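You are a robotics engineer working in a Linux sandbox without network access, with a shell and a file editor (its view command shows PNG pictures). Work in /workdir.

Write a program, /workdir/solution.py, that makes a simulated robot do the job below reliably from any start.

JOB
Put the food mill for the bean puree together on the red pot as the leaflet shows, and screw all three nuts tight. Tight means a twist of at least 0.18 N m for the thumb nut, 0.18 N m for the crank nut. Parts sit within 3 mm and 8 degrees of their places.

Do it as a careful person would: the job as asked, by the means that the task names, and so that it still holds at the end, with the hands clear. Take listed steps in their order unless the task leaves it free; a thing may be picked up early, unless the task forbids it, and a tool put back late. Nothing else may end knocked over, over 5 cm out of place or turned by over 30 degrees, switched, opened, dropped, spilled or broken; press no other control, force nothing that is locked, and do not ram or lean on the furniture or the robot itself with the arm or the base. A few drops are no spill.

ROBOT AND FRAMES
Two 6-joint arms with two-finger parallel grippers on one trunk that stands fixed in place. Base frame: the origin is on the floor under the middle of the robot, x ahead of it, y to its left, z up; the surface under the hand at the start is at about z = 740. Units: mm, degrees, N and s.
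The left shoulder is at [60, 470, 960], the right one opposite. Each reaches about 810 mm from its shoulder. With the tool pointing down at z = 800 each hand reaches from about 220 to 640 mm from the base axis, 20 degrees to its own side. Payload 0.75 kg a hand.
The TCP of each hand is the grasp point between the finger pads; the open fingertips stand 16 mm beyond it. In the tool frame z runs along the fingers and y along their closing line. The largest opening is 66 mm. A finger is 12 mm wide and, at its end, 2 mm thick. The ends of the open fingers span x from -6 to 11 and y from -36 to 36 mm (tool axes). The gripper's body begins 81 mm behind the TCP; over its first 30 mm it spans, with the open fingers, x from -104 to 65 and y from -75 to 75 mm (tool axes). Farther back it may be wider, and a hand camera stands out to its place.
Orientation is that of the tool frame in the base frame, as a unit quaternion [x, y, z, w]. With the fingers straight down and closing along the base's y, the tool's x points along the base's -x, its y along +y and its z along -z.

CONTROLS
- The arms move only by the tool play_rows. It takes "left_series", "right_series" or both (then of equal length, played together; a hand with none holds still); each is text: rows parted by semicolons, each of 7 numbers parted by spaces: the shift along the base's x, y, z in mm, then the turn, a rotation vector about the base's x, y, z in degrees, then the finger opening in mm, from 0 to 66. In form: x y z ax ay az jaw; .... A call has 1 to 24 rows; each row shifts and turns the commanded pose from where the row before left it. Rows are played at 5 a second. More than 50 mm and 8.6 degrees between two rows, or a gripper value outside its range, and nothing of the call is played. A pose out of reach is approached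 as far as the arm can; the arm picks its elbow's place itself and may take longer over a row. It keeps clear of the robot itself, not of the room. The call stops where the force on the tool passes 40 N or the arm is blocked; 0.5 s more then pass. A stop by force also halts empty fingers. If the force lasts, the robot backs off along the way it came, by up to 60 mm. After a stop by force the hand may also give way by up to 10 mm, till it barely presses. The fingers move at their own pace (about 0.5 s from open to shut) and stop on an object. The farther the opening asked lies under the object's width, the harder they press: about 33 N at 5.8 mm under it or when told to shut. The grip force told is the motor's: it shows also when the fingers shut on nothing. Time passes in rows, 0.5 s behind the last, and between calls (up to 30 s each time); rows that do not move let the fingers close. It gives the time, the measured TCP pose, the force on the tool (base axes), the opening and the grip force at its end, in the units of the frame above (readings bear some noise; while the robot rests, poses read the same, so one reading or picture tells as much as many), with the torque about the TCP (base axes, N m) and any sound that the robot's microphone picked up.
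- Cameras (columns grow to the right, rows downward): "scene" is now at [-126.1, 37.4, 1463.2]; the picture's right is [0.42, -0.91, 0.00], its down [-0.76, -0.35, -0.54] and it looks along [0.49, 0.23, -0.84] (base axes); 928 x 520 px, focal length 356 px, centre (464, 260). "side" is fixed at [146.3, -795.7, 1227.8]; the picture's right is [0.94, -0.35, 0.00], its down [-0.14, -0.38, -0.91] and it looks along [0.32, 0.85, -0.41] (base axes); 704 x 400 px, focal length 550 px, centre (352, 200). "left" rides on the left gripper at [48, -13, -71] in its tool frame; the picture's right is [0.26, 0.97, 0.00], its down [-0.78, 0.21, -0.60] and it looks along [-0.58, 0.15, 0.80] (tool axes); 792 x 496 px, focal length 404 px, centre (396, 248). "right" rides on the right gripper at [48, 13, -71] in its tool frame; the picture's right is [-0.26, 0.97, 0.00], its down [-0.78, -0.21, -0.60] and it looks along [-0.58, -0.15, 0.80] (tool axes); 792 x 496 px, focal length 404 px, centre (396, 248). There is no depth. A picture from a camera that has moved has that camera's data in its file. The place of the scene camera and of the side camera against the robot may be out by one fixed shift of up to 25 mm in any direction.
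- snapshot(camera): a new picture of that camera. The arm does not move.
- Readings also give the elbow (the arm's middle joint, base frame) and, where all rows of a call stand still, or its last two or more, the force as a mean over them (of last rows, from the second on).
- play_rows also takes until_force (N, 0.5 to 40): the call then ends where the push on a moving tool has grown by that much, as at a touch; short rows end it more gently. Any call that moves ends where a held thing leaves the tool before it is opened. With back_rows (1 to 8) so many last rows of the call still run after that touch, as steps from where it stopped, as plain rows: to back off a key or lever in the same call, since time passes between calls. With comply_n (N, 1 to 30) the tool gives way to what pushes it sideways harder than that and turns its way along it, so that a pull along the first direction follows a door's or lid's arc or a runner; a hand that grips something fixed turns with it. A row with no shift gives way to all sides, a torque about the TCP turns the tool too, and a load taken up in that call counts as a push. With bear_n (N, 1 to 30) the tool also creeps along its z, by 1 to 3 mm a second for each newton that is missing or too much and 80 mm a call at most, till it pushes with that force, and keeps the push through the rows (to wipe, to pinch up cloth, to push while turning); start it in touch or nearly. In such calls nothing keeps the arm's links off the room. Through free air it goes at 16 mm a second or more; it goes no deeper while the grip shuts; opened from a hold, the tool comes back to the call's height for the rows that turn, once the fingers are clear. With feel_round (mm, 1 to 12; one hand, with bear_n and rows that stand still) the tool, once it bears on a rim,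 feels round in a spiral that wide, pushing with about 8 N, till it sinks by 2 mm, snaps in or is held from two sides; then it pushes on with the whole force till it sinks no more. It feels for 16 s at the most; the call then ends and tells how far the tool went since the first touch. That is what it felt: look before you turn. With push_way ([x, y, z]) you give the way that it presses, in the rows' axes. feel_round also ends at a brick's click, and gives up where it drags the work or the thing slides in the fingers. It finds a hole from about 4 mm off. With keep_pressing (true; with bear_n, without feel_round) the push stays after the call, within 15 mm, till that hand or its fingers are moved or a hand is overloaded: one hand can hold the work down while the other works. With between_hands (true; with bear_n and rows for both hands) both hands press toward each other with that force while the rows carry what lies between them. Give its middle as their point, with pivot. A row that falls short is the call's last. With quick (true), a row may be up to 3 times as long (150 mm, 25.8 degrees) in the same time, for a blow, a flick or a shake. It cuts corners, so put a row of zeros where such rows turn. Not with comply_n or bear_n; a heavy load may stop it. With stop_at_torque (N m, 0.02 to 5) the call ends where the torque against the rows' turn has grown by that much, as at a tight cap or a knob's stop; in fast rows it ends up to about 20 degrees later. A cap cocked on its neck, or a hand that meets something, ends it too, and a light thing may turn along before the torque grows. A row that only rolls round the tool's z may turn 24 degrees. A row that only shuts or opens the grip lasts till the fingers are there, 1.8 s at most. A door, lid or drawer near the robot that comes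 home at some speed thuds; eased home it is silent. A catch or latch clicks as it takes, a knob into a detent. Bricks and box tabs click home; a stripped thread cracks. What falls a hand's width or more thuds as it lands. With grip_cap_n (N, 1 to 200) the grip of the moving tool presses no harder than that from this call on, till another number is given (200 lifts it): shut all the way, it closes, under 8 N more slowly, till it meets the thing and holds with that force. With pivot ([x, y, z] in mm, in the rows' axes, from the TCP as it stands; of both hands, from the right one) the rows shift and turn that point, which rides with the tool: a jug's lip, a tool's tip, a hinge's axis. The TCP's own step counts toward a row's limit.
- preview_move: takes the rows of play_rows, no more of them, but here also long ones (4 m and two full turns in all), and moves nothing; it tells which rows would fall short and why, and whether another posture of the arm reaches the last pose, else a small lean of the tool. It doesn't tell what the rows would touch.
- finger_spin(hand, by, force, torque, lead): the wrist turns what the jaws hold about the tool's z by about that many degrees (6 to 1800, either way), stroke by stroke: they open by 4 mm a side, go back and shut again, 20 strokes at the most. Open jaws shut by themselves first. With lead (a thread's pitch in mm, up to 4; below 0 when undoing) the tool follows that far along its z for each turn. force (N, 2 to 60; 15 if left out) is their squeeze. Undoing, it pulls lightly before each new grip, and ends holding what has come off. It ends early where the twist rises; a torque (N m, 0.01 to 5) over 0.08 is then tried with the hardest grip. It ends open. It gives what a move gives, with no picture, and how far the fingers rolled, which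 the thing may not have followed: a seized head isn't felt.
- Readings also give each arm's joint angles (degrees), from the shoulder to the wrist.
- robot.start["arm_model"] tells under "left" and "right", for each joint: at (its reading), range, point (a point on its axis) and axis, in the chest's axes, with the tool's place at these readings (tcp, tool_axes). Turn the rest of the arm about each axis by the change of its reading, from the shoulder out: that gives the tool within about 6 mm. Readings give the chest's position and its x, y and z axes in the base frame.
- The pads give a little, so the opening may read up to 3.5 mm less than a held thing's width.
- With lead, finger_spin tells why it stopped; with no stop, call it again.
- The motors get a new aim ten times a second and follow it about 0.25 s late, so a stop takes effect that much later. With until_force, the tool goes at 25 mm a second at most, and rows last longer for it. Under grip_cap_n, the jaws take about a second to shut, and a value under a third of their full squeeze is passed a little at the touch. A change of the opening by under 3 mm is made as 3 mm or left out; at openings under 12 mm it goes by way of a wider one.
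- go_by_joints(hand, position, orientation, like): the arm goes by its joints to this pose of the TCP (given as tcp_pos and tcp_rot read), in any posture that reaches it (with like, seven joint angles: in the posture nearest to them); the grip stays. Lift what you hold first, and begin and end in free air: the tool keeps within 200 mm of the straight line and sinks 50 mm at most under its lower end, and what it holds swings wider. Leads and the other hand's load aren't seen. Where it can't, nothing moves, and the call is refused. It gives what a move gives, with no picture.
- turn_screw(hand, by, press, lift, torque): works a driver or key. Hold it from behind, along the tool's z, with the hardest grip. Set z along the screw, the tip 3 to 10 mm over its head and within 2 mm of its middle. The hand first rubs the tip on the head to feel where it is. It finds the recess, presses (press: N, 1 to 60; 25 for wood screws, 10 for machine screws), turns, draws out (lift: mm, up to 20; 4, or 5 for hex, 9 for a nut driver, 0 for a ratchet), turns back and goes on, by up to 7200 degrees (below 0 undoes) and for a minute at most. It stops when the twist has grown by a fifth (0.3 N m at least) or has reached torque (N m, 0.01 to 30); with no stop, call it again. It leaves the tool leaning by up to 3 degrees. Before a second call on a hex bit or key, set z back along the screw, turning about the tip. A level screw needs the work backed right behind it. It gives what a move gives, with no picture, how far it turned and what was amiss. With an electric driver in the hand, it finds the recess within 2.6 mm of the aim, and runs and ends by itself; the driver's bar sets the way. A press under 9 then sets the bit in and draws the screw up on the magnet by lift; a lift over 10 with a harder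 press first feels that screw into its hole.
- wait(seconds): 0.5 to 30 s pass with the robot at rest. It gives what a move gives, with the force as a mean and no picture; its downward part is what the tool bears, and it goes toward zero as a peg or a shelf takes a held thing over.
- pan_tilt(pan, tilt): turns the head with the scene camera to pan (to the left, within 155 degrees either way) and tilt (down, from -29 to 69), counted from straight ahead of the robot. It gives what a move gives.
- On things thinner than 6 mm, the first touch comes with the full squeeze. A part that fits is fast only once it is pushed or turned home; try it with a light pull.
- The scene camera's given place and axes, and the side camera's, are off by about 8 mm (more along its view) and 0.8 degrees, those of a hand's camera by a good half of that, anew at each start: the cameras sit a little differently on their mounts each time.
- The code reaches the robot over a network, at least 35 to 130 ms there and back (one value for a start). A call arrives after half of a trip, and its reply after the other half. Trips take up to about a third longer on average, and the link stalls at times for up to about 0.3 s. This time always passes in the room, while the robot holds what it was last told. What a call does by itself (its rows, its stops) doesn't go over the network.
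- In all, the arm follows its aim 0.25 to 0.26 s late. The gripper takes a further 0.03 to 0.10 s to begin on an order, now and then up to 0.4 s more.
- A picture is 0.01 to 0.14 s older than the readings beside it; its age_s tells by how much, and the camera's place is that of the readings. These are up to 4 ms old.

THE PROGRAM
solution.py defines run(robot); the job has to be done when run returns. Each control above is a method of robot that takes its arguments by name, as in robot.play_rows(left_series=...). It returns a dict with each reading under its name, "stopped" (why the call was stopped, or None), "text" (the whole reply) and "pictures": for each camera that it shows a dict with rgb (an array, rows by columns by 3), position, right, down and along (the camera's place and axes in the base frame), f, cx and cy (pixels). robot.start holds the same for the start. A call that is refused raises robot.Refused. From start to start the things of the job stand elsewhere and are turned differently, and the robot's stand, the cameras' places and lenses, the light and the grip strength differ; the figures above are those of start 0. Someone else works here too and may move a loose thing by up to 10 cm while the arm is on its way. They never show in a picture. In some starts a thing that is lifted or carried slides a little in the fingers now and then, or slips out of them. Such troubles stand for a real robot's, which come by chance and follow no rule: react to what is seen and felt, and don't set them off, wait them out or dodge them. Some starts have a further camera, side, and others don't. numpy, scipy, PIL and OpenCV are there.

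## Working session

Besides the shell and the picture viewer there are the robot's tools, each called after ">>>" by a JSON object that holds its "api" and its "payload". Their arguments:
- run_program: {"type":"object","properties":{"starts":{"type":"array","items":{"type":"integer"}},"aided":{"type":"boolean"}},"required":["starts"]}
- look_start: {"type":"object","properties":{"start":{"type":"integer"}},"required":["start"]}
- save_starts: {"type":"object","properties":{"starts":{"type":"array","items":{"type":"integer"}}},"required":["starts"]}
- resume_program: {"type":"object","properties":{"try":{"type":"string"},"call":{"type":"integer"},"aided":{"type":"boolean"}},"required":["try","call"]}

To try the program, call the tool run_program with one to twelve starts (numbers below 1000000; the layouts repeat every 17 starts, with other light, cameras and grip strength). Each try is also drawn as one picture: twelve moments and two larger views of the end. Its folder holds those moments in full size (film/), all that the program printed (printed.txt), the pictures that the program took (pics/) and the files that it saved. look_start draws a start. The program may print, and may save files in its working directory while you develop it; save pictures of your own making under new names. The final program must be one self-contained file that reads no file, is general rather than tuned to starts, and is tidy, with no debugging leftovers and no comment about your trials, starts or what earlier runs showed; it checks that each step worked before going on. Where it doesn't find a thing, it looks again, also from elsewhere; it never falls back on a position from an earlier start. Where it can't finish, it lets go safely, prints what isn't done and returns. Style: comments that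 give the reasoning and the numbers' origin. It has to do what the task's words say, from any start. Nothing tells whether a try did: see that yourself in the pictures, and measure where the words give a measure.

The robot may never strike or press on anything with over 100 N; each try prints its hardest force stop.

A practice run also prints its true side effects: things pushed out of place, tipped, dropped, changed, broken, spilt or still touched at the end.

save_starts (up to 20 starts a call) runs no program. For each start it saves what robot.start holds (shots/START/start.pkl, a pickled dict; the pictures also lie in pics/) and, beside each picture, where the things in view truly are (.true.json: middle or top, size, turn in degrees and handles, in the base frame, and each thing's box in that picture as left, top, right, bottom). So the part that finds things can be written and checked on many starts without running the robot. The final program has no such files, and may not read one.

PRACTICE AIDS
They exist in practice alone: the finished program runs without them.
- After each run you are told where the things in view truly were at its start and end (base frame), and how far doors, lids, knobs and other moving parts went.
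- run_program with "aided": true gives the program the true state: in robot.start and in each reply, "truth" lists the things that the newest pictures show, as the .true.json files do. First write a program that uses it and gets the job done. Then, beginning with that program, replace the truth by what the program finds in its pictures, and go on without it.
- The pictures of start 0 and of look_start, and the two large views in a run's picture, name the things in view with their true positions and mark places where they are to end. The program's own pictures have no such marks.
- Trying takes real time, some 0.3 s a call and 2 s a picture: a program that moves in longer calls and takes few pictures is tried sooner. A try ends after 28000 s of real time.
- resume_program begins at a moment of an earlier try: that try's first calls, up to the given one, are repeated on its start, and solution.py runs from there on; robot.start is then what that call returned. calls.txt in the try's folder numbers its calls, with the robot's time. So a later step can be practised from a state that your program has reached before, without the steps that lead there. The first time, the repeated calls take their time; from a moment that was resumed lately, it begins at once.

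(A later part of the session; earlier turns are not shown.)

View /tmp/l1.png

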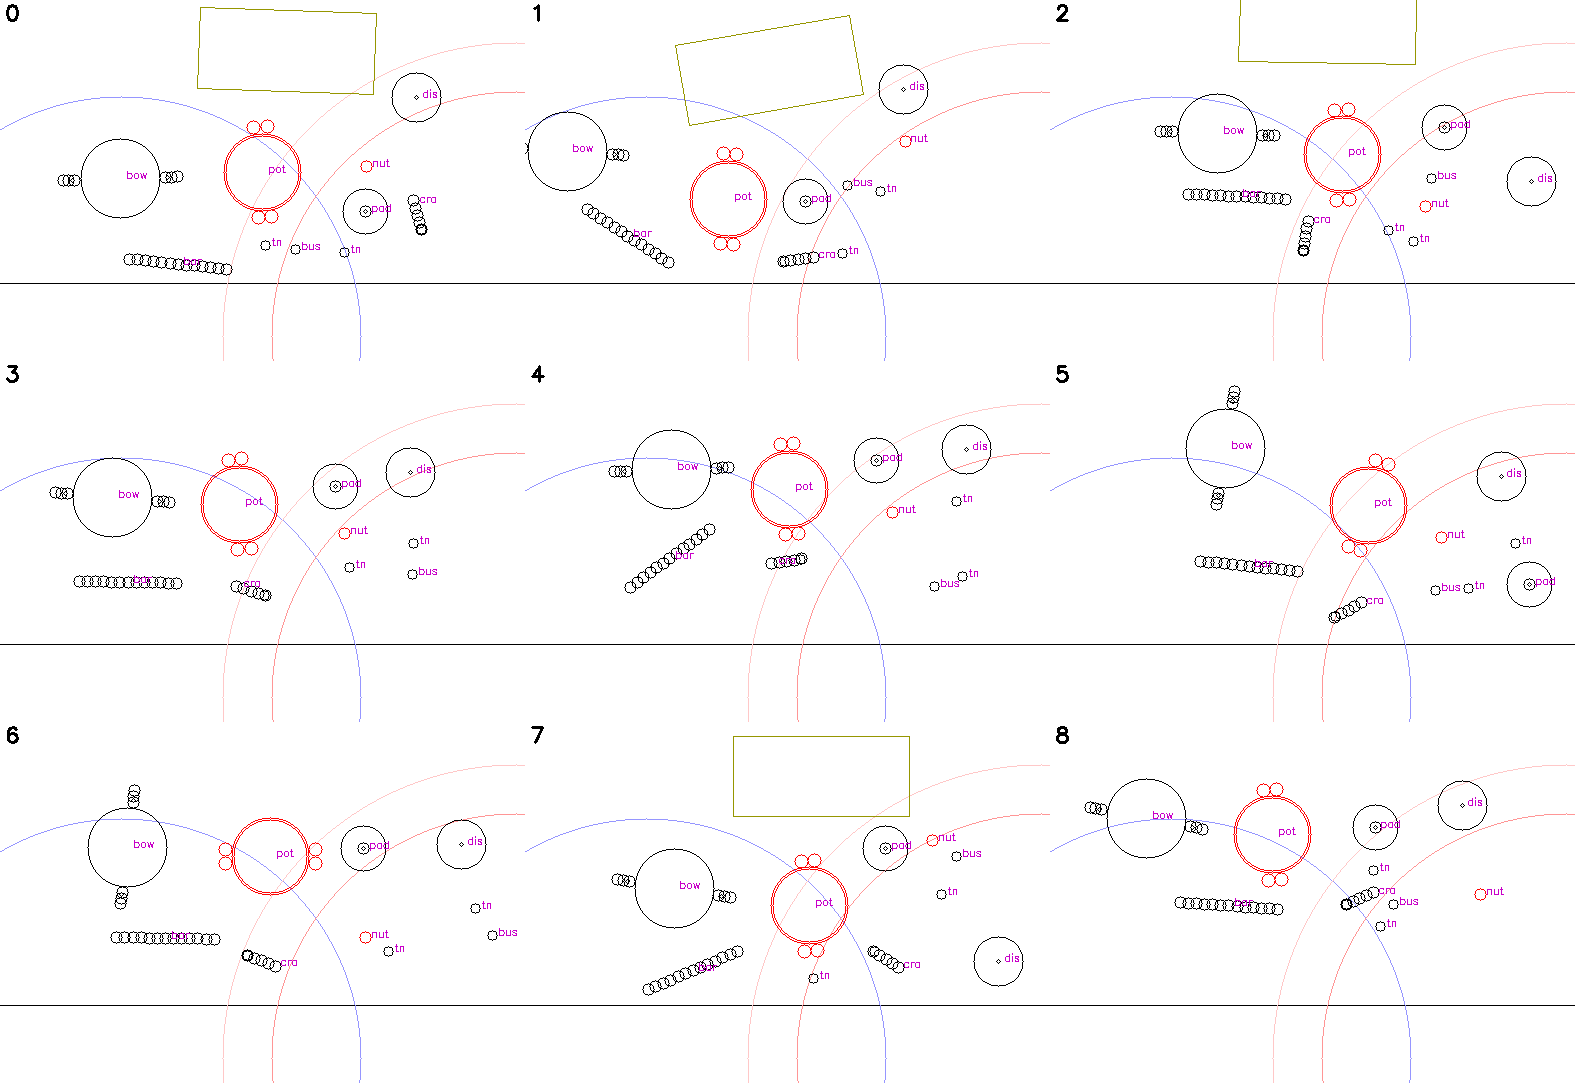

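View /tmp/l2.png

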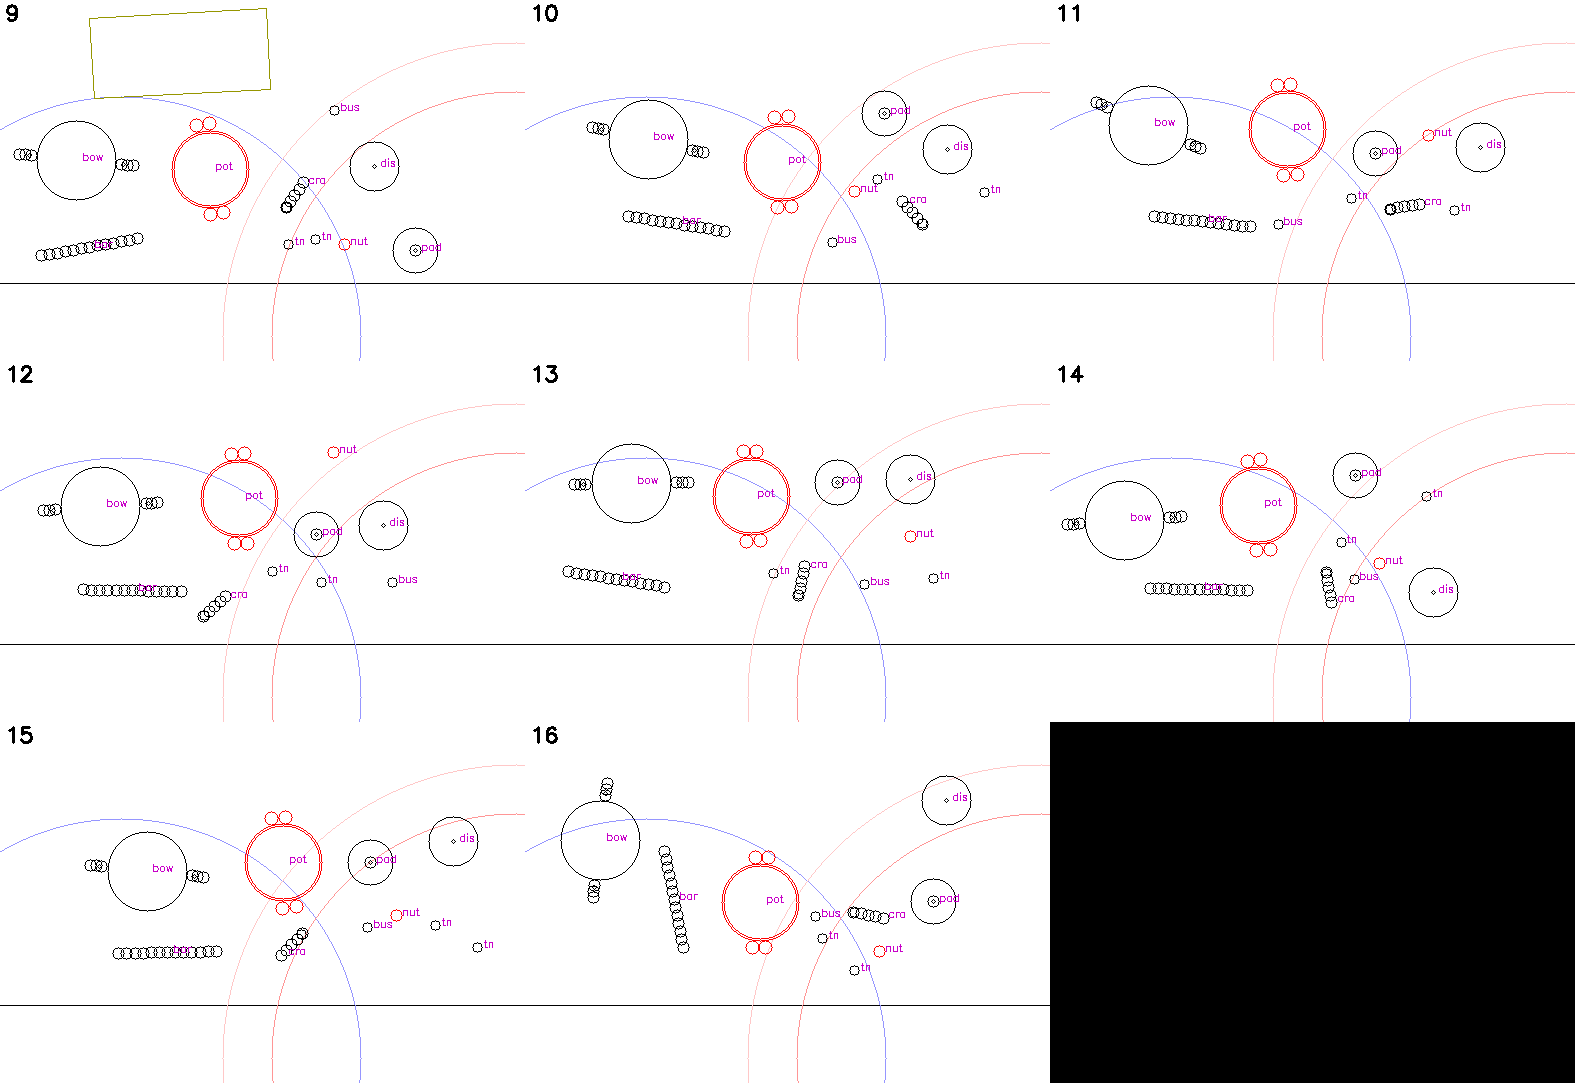

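```bash
cd /workdir && sed -n '/^def wiggle/,$p' runs/013_start9/solution.py; cut -c1-190 runs/013_start9/printed.txt | tail -75
```

```text
[198 399s]    sieve disc [ 2.67  0.27  0.56  0.    0.   29.88]
[198 399s]    paddle [  3.2    0.56   0.68   0.29  -0.16 178.95]
[198 399s]    spacer bush [   3.36    0.99    1.05   -0.01   -0.34 -150.82]
      truth mill paddle [457.0, 257.0, 825.0] yaw 100.0 tilt 0 [773.0, 877.0] {}
      truth spacer bush [458.0, 257.0, 824.0] yaw 130.0 tilt 0 [803.0, 844.0] {}
[198 399s] === checkpoint bush call 198 cpu 6
[200 404s] plan bridge bar left 180 0 -8 False
[209 419s] gripped bridge bar 25.5 [ 0.34 -0.    0.52]
[211 422s]   in hand [-1.25  0.19 -2.47 -0.14 -0.54  0.26]
      truth mill bowl [457.0, 259.0, 817.0] yaw 99.0 tilt 0 [767.0, 867.0] {}
      truth mill paddle [457.0, 257.0, 825.0] yaw 100.0 tilt 0 [773.0, 877.0] {}
      truth bridge bar [269.0, 549.0, 901.0] yaw 100.0 tilt 3 [895.0, 907.0] {}
[211 422s] === checkpoint bar_held call 211 cpu 7
[213 428s]   in hand [ 0.35 -0.06 -0.53  0.08  0.12 -0.05]
[213 428s] seen ['mill bowl', 'sieve disc', 'paddle']
[217 433s]   in hand [-0.14 -0.02 -0.23  0.1   0.09 -0.12]
[217 433s] seen ['mill bowl', 'paddle'] [-1.19 -1.05 28.83 -0.31  0.08  0.26]
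[223 444s] lined up False [ 0.66  0.94 26.82  0.29 -0.61 -0.15]
      truth mill bowl [457.0, 259.0, 817.0] yaw 99.0 tilt 0 [767.0, 867.0] {}
      truth mill paddle [457.0, 257.0, 825.0] yaw 100.0 tilt 0 [773.0, 877.0] {}
      truth bridge bar [456.0, 259.0, 875.0] yaw 99.0 tilt 4 [869.0, 882.0] {}
[224 446s] pushed to 23.7 [ 1.15  0.28 22.2  -0.35 -0.41  0.1 ]
[225 448s] pushed to 15.7 [ 1.24  0.52 14.96 -0.11 -0.5   0.1 ]
      truth mill bowl [457.0, 259.0, 817.0] yaw 99.0 tilt 0 [767.0, 867.0] {}
      truth mill paddle [457.0, 257.0, 825.0] yaw 100.0 tilt 0 [773.0, 877.0] {}
      truth bridge bar [456.0, 260.0, 864.0] yaw 99.0 tilt 5 [857.0, 870.0] {}
[226 450s] pushed to -3 [-1.1  -1.78  9.98 -1.04  0.21  0.03]
      truth mill bowl [457.0, 259.0, 817.0] yaw 99.0 tilt 0 [767.0, 867.0] {}
      truth mill paddle [458.0, 256.0, 825.0] yaw 100.0 tilt 2 [771.0, 880.0] {}
      truth bridge bar [458.0, 258.0, 861.0] yaw 99.0 tilt 2 [852.0, 869.0] {}
[226 450s] === checkpoint bar_stuck0 call 226 cpu 10
[227 454s] pushed to 27.7 [ 0.78 -0.02 27.48 -0.35 -0.4  -0.06]
[228 454s]   in hand [ 0.71 -0.3   0.13 -0.16  1.36  0.14]
[228 454s] seen ['mill bowl', 'sieve disc', 'paddle'] [-0.74  0.02 27.37 -0.31  0.87  0.09]
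[234 464s] lined up False [-1.32 -1.7  28.32 -0.3  -0.19 -0.23]
      truth mill bowl [457.0, 258.0, 817.0] yaw 99.0 tilt 0 [767.0, 867.0] {}
      truth mill paddle [458.0, 257.0, 825.0] yaw 100.0 tilt 0 [773.0, 877.0] {}
      truth bridge bar [458.0, 259.0, 879.0] yaw 98.0 tilt 0 [873.0, 884.0] {}
[235 466s] pushed to 23.7 [ 0.59  0.85 22.27 -0.15 -0.36 -0.23]
[236 468s] pushed to 15.7 [-0.28  0.38 16.69 -0.23 -0.28  0.09]
      truth mill bowl [457.0, 258.0, 817.0] yaw 99.0 tilt 0 [767.0, 867.0] {}
      truth mill paddle [458.0, 257.0, 825.0] yaw 100.0 tilt 0 [773.0, 878.0] {}
      truth bridge bar [456.0, 260.0, 867.0] yaw 99.0 tilt 0 [862.0, 872.0] {}
[237 471s] pushed to -3 [-2.21 -2.08  9.66 -0.92  0.34  0.09]
      truth mill bowl [457.0, 258.0, 817.0] yaw 99.0 tilt 0 [767.0, 867.0] {}
      truth mill paddle [459.0, 256.0, 826.0] yaw 100.0 tilt 2 [771.0, 880.0] {}
      truth bridge bar [458.0, 258.0, 861.0] yaw 99.0 tilt 2 [851.0, 870.0] {}
[237 471s] === checkpoint bar_stuck1 call 237 cpu 11
[238 474s] pushed to 27.7 [-0.06  0.63 27.36 -0.07 -0.44 -0.48]
[239 474s]   in hand [-0.41 -0.09  0.29 -0.12  1.75  0.  ]
[239 474s] seen ['mill bowl', 'sieve disc', 'paddle'] [-0.22  0.3  27.6   0.18  1.34 -0.47]
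[245 485s] lined up False [ 0.22  0.54 26.63  0.28 -0.54 -0.22]
      truth mill bowl [457.0, 258.0, 817.0] yaw 99.0 tilt 0 [767.0, 867.0] {}
      truth mill paddle [458.0, 257.0, 825.0] yaw 100.0 tilt 0 [773.0, 877.0] {}
      truth bridge bar [456.0, 260.0, 877.0] yaw 99.0 tilt 1 [871.0, 884.0] {}
[246 486s] pushed to 23.7 [-0.82  1.1  23.51  0.22 -0.13 -0.06]
[247 489s] pushed to 15.7 [-0.97  1.35 16.63  0.15 -0.05 -0.23]
      truth mill bowl [457.0, 258.0, 817.0] yaw 99.0 tilt 0 [767.0, 867.0] {}
      truth mill paddle [458.0, 257.0, 825.0] yaw 100.0 tilt 0 [773.0, 877.0] {}
      truth bridge bar [455.0, 259.0, 867.0] yaw 98.0 tilt 2 [857.0, 878.0] {}
[248 492s] pushed to -3 [-0.74 -0.12 -0.78 -0.04 -0.2   0.35]
      truth mill bowl [457.0, 258.0, 817.0] yaw 99.0 tilt 0 [767.0, 867.0] {}
      truth mill paddle [457.0, 258.0, 826.0] yaw 100.0 tilt 1 [772.0, 879.0] {}
      truth bridge bar [456.0, 259.0, 850.0] yaw 99.0 tilt 0 [845.0, 855.0] {}
[252 498s] seen ['pot', 'mill bowl', 'sieve disc', 'paddle', 'bridge bar']
[252 498s]    mill bowl [  1.7   -0.13   0.16  -0.06   0.04 179.91]
[252 498s]    sieve disc [ 5.99  2.71  0.29 -0.03  0.02 29.72]
[252 498s]    paddle [  2.95   0.33   0.36  -0.63  -0.14 179.07]
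[252 498s]    spacer bush [   3.54    0.36    0.89    0.03   -0.16 -150.98]
[252 498s]    bridge bar [  1.4   -0.61  -0.36  -0.59  -0.17 179.45]
      truth mill bowl [457.0, 258.0, 817.0] yaw 99.0 tilt 0 [767.0, 867.0] {}
      truth mill paddle [457.0, 258.0, 825.0] yaw 100.0 tilt 1 [772.0, 879.0] {}
      truth bridge bar [456.0, 259.0, 850.0] yaw 99.0 tilt 0 [845.0, 855.0] {}
[252 498s] === checkpoint bar call 252 cpu 13
[252 498s] end cpu 13
```

```bash
cd /workdir && cut -c1-170 runs/017_start9/printed.txt | grep -v truth | head -90; ls runs/006_start4 runs/007_start14; tail -40 runs/006_start4/solution.py
```

```text
[254 502s] plan thumb nut left 90 0 0 False
[262 518s] gripped thumb nut 24.8 [0.57 0.   0.64]
[264 521s]   in hand [-0.43  0.18 -0.16 -0.01 -1.28 -0.07]
[266 527s]   in hand [-0.05 -0.08  0.3   0.06 -0.1   0.02]
[266 527s] seen ['mill bowl', 'paddle', 'bridge bar']
[270 534s]   in hand [-0.    0.05 -0.12  0.05  0.44 -0.01]
[270 534s] seen ['mill bowl', 'paddle', 'bridge bar'] [ 1.33  0.27 16.37  0.57 -0.24 -0.09]
[271 537s] lined up True [ 0.36 -0.12 15.85  0.26  0.11 -0.09]
[272 540s] pushed to 5.7 [-0.35 -0.23  7.21  0.03  0.21 -0.09]
[273 542s] fwd 0.28  [ 0.61 -0.61  2.44] lean 1.1 q5 165.0 tq 0.11 F [-0.6, -0.3, 8.3] w 24.8 
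[275 547s] back  [-1.16 -1.44 -0.52] lean 1.0 q5 -164.2 tq -0.09 F [-1.4, 0.6, 0.9] w 50.0 
[276 547s] nut True [436.41 369.58 860.32]
[277 549s] shut  [-0.68 -0.26 -0.21] lean 1.0 q5 -164.6 tq -0.12 F [-0.1, 0.0, 1.8] w 24.4 
[278 554s] fwd 1.19  [-0.97  0.35 -0.41] lean 0.7 q5 164.6 tq 0.09 F [2.3, 0.2, 4.5] w 24.1 
[280 559s] back  [-2.78 -1.07 -1.19] lean 1.1 q5 -164.6 tq -0.04 F [-1.0, -0.2, 0.8] w 50.0 
[281 560s] shut  [-1.81 -0.41 -1.2 ] lean 0.9 q5 -165.3 tq 0.01 F [-1.2, 0.0, 1.2] w 24.1 
[282 565s] fwd 2.11  [-2.91  0.34 -2.08] lean 0.8 q5 165.0 tq 0.10 F [0.4, 0.3, 2.5] w 24.1 
[284 570s] back  [-2.71 -0.72 -2.18] lean 1.0 q5 -164.7 tq -0.05 F [0.3, -0.1, 0.5] w 50.0 
[285 570s] nut True [433.01 369.9  858.31]
[286 571s] shut  [ 1.06 -0.95 -0.16] lean 1.0 q5 -165.4 tq -0.12 F [1.3, 0.6, 1.9] w 24.1 
[287 576s] fwd 3.02  [ 0.7   0.18 -0.35] lean 0.9 q5 165.0 tq 0.13 F [1.3, 0.6, 2.0] w 23.7 
[289 581s] back  [ 1.24 -0.31 -0.35] lean 0.9 q5 -165.1 tq -0.04 F [2.0, -0.1, 0.0] w 50.0 
[290 582s] shut  [ 1.07 -0.52 -0.36] lean 0.9 q5 -165.4 tq -0.04 F [4.9, -1.5, 1.9] w 24.4 
[291 588s] fwd 3.94  [ 0.73  0.06 -0.85] lean 0.7 q5 164.9 tq 0.09 F [-0.4, 0.6, 0.2] w 24.1 
[293 593s] back  [ 0.83 -1.04 -0.75] lean 1.0 q5 -164.7 tq -0.04 F [3.5, -0.9, 0.5] w 50.0 
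[294 593s] nut True [431.2  370.21 856.4 ]
[295 595s] recentre  [0.66 0.19 2.53] lean 0.4 q5 -166.6 tq -0.04 F [6.0, -1.7, -2.1] w 50.0 
[296 596s] shut  [0.45 0.06 2.63] lean 0.3 q5 -166.5 tq -0.05 F [8.4, -1.8, 0.5] w 24.8 
[297 600s] fwd 4.86  [-0.53  0.33  2.32] lean 0.4 q5 165.0 tq 0.07 F [0.5, 0.8, 0.7] w 24.8 
[299 605s] back  [-2.95 -1.44  2.74] lean 0.1 q5 -165.1 tq -0.08 F [0.1, 0.2, -3.1] w 49.6 
[300 606s] shut  [-2.22  0.17  2.93] lean 0.1 q5 -165.4 tq -0.09 F [0.0, 0.6, -1.0] w 24.8 
[301 610s] fwd 5.40  [-1.17 -0.88  2.41] lean 0.6 q5 26.2 tq 0.10 F [4.4, -1.5, 0.9] w 24.8 
[302 613s] slow 5.79  [-2.46 -0.8   2.32] lean 0.4 q5 166.6 tq 0.07 F [-1.8, 0.1, 0.0] w 24.8 
[304 618s] back  [-2.75 -1.03  3.12] lean 0.3 q5 -164.8 tq -0.09 F [1.0, 0.0, -1.8] w 50.0 
[305 618s] nut True [429.93 369.19 855.1 ]
[306 620s] shut  [-1.16  0.19  4.52] lean 0.3 q5 -165.4 tq -0.07 F [3.4, -0.5, -0.3] w 24.4 
[307 625s] slow 6.00 ft hand): the torque grew by the amount  [-1.37  0.55  4.62] lean 0.3 q5 -87.9 tq -0.13 F [-1.5, 0.7, 0.7] w 24.4 
[308 626s] open  [-1.37  0.45  4.62] lean 0.3 q5 -88.3 tq -0.02 F [-1.3, 0.0, -0.1] w 50.3 
[310 628s] nut True [428.77 369.14 854.35]
[311 629s] recentre  [1.32 0.16 4.76] lean 0.7 q5 53.9 tq -0.02 F [5.1, 0.0, 0.1] w 50.3 
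[312 630s] recentre  [ 0.19 -2.65  3.61] lean 0.7 q5 54.7 tq 0.03 F [-5.8, 1.5, -0.5] w 50.3 
[313 632s] shut  [ 0.51 -2.52  3.71] lean 0.6 q5 54.6 tq -0.04 F [-5.4, 2.3, 0.1] w 24.4 
[314 633s] step lag 0.8  [ 0.51 -2.52  3.81] lean 0.6 q5 56.9 tq 0.24 F [-3.9, 0.0, 0.5] w 24.4 
[315 634s] step lag 0.5  [ 0.5  -2.53  3.81] lean 0.6 q5 60.1 tq 0.30 F [-3.3, 0.6, -0.2] w 24.4 
[316 634s] step lag 0.6  [ 0.49 -2.43  3.71] lean 0.6 q5 63.0 tq 0.36 F [-6.1, 1.4, 1.3] w 24.4 
[317 635s] step lag 0.8  [ 1.39 -2.54  3.61] lean 0.7 q5 65.8 tq 0.38 F [-5.4, 2.0, -0.3] w 24.4 
[318 636s] step lag 1.3  [ 1.51 -2.51  3.51] lean 0.6 q5 68.4 tq 0.46 F [-3.8, 0.4, 1.7] w 24.4 
[320 638s] open  [ 1.61 -2.42  3.51] lean 0.6 q5 68.7 tq 0.00 F [0.3, -1.0, 0.0] w 50.3 
[322 638s] nut True [429.74 369.14 853.81]
[323 640s] recentre  [ 1.12 -0.66  5.26] lean 0.1 q5 54.9 tq -0.03 F [-4.8, 2.5, -0.2] w 50.3 
[324 641s] shut  [ 0.85 -0.65  5.37] lean 0.4 q5 55.0 tq -0.10 F [-6.5, 1.1, -0.2] w 24.4 
[325 642s] step lag -1.0  [ 0.98 -1.76  5.27] lean 0.3 q5 53.0 tq -0.43 F [-5.7, 1.5, 0.1] w 24.4 
[326 643s] step lag -0.8  [ 0.88 -1.75  5.26] lean 0.3 q5 49.8 tq -0.34 F [-4.8, 1.4, 0.3] w 24.4 
[327 643s] step lag -1.0  [ 0.88 -1.75  5.26] lean 0.3 q5 47.0 tq -0.37 F [-3.3, 2.3, 0.1] w 24.4 
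[328 644s] step lag -1.0  [ 0.86 -1.73  5.27] lean 0.4 q5 44.0 tq -0.31 F [-2.2, 1.0, 0.4] w 24.4 
[329 645s] step lag -0.2  [ 1.06 -1.72  5.27] lean 0.4 q5 40.2 tq -0.24 F [1.2, 0.1, 1.0] w 24.4 
[330 646s] step lag -0.8  [ 1.09 -1.64  5.36] lean 0.3 q5 37.8 tq -0.22 F [-3.0, 1.4, 0.8] w 24.4 
[331 646s] step lag -0.6  [ 1.19 -1.63  5.27] lean 0.3 q5 34.6 tq -0.17 F [1.9, 0.6, 1.3] w 24.4 
[332 647s] step lag -0.7  [ 1.18 -1.57  5.37] lean 0.3 q5 31.7 tq -0.20 F [-3.6, 1.4, 0.4] w 24.4 
[333 648s] step lag -0.3  [ 1.28 -1.56  5.37] lean 0.3 q5 28.3 tq -0.13 F [1.5, 0.4, 2.2] w 24.4 
[335 649s] open  [ 3.11 -1.87  5.64] lean 0.2 q5 28.1 tq -0.11 F [1.2, 0.0, -0.1] w 50.3 
[337 650s] nut True [429.86 369.36 854.57]
[338 652s] shut  [ 0.97 -1.78  4.6 ] lean 0.3 q5 53.7 tq -0.08 F [-0.7, 0.9, 0.5] w 24.8 
[339 653s] press  [ 1.39 -1.72  3.96] lean 0.6 q5 53.5 tq 0.05 F [-1.5, 0.2, 18.8] w 24.8 
[340 654s] step lag 0.3  [ 1.53 -1.97  4.07] lean 0.5 q5 56.2 tq 0.22 F [-7.4, 1.9, 16.9] w 24.8 
[341 655s] step lag 0.9  [ 1.54 -1.89  3.97] lean 0.4 q5 58.7 tq 0.23 F [-4.7, 0.6, 17.1] w 24.8 
[342 656s] step lag 0.5  [ 1.64 -2.06  3.77] lean 0.5 q5 62.1 tq 0.25 F [-4.1, 0.5, 16.9] w 24.8 
[343 656s] step lag 0.2  [ 1.31 -2.14  2.98] lean 0.4 q5 65.3 tq 0.14 F [-7.3, 2.2, 15.7] w 24.8 
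[344 657s] step lag 0.5  [ 1.21 -2.1   2.48] lean 0.3 q5 68.0 tq 0.22 F [-3.3, 0.0, 14.0] w 24.4 
[345 658s] step lag 0.3  [ 1.1  -2.3   2.09] lean 0.3 q5 71.3 tq 0.11 F [-2.3, 0.2, 13.0] w 24.4 
[346 659s] step lag -0.1  [ 1.18 -2.74  1.49] lean 0.3 q5 74.6 tq 0.11 F [-3.6, 1.2, 14.3] w 24.1 
[347 659s] step lag 0.2  [ 1.08 -2.94  1.29] lean 0.3 q5 77.4 tq 0.18 F [-4.3, -0.1, 12.2] w 24.1 
[348 660s] step lag 0.7  [ 0.97 -2.95  1.2 ] lean 0.3 q5 79.8 tq 0.28 F [-5.3, 0.9, 12.9] w 24.1 
[349 661s] step lag 0.1  [ 0.97 -2.9   1.1 ] lean 0.2 q5 83.4 tq 0.23 F [-4.4, 0.9, 12.0] w 24.1 
[350 662s] step lag 0.4  [ 0.97 -2.91  1.1 ] lean 0.2 q5 86.1 tq 0.24 F [-4.9, 0.3, 13.1] w 24.1 
[351 662s] step lag 0.4  [ 0.97 -2.92  1.1 ] lean 0.3 q5 89.2 tq 0.32 F [-3.5, 0.8, 11.7] w 24.1 
[352 663s] step lag 0.4  [ 0.86 -2.73  0.9 ] lean 0.3 q5 92.2 tq 0.35 F [-3.1, -0.7, 12.2] w 24.1 
[353 664s] step lag 0.4  [ 1.18 -2.57  0.9 ] lean 0.4 q5 95.1 tq 0.40 F [-1.7, -1.6, 12.5] w 24.1 
[355 666s] open  [ 1.08 -2.57  1.09] lean 0.4 q5 95.3 tq 0.05 F [-1.7, 0.4, -0.4] w 50.0 
[358 668s] nut True [431.51 369.17 854.37]
[359 670s] recentre  [ 1.56 -1.27  7.04] lean 0.7 q5 54.1 tq -0.04 F [-6.8, 2.1, -0.4] w 50.0 
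[360 671s] shut  [ 1.61 -1.33  7.16] lean 0.6 q5 53.9 tq -0.09 F [-7.5, 2.1, -0.7] w 24.4 
[361 672s] step lag -0.9  [ 1.49 -1.65  7.16] lean 0.5 q5 51.9 tq -0.34 F [-7.1, 2.8, -0.6] w 24.4 
[362 672s] step lag -1.2  [ 1.49 -1.64  7.16] lean 0.6 q5 49.1 tq -0.33 F [-7.1, 2.7, 1.4] w 24.4 
[363 673s] step lag -1.2  [ 1.59 -1.63  7.16] lean 0.6 q5 46.1 tq -0.27 F [-8.8, 4.0, 2.5] w 24.4 
[364 674s] step lag -1.1  [ 1.67 -1.56  7.16] lean 0.5 q5 43.1 tq -0.23 F [-7.5, 2.7, 1.4] w 24.4 
[365 675s] step lag -1.2  [ 1.77 -1.55  7.16] lean 0.5 q5 40.1 tq -0.23 F [-5.7, 2.0, 1.3] w 24.4 
[366 676s] step lag -1.0  [ 1.9  -1.55  7.16] lean 0.5 q5 36.9 tq -0.20 F [-5.1, 2.2, 1.3] w 24.4 
[367 676s] step lag -1.0  [ 1.85 -1.47  7.17] lean 0.4 q5 34.0 tq -0.23 F [-5.3, 2.7, 1.4] w 24.4 
[368 677s] step lag -1.0  [ 1.97 -1.41  7.16] lean 0.4 q5 31.0 tq -0.19 F [-4.6, 3.0, 2.1] w 24.4 
runs/006_start4:
calls.txt
film
film.png
log.pkl
moves.pkl
pics
printed.txt
solution.py

runs/007_start14:
calls.txt
film
film.png
log.pkl
moves.pkl
pics
printed.txt
solution.py
        return o
    def save(s): pickle.dump(s.log,open('log.pkl','wb')); pickle.dump((s.moves,{k:v for k,v in s.r.start.items() if k!='pictures'}),open('moves.pkl','wb'))
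CAM={'left':(np.array([48,-13,-71.]),np.array([-0.58,0.15,0.80])),'right':(np.array([48,13,-71.]),np.array([-0.58,-0.15,0.80]))}

def fkn(h,q):
    sg=-1 if h=='left' else 1
    A=Rz(sg*q[0]); B_=A@Ry(q[1]); C=B_@Ry(q[2]); D=C@Rz(sg*q[3])@Ry(q[4])@Rz(sg*q[5])
    return np.array([60,-470*sg,960])+B_@[59.55,0,300]+C@[0,0,300]+D@[0,0,199.75],D
def ikn(h,p,R,ref=0):
    sg=-1 if h=='left' else 1
    w=p-199.75*R[:,2]-[60,-470*sg,960]; a=np.degrees(np.arctan2(w[1],w[0])); r=np.hypot(w[0],w[1]); L=np.hypot(59.55,300); d=np.linalg.norm(w)
    e=np.degrees(np.arccos((d*d-L*L-9e4)/(600*L))); off=np.degrees(np.arctan2(59.55,300))
    s=np.degrees(np.arctan2(r,w[2])-np.arctan2(300*np.sin(np.radians(e)),L+300*np.cos(np.radians(e))))-off
    M=(Rz(a)@Ry(s+e+off)).T@R; z=Rot.from_matrix(M).as_euler('ZYZ',degrees=True)
    return np.array([sg*a,s,e+off,sg*z[0],z[1],sg*z[2]])
import time
def run(robot):
    b=B(robot); t0=time.time()
    b.go('right',[330,-400,1030],R0)
    for h,sg in (('left',1),('right',-1)):
        for p,R in (([330,sg*300,950],R0),([520,sg*200,930],Rz(-sg*40)@R0),([600,sg*200,950],Rz(-sg*20)@Ry(-30)@R0)):
            b.go(h,p,R,still=4); q=ikn(h,np.array(p,float),R)
            for k in (1,2,3,2.5,2,1.5,1,.5,0,-1,-2,-1.5,-1,-.5,0,.5,1):
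                b.go(h,*fkn(h,q+k*np.array([.5,1,-1,1,1,1])),still=4,quiet=True)
        b.go(h,[330,sg*400,1030],R0)
    print('time',time.time()-t0,b.last['t'])
    h='left'; c=np.array(b.tr('enamel pot')['centre'],float)
    u=np.array([-.8,.6,0]); R=Rz(-127+180)@R0
    g=c+u*93; 
    b.go(h,[g[0],g[1],900],R,jaw=40,still=2); b.snap(h)
    b.go(h,[g[0],g[1],812],R,step=15,still=2); b.snap(h)
    b.go(h,[g[0],g[1],812],R,jaw=0,still=3); b.snap(h)
    for i in range(1,6):
        b.go(h,[g[0]-20*i,g[1]+6*i,812],R,step=5,still=2); print(b.tr('enamel pot'))
    for z in (820,830,845,860,812):
        b.go(h,[g[0]-100,g[1]+30,z],R,step=5,still=3); print(b.tr('enamel pot'))
        if z==860: b.snap('side')
    b.go(h,[g[0]-100,g[1]+30,812],R,jaw=30,still=3)
    b.go(h,[g[0]-100,g[1]+30,920],R); b.snap('scene')
    b.save()
```

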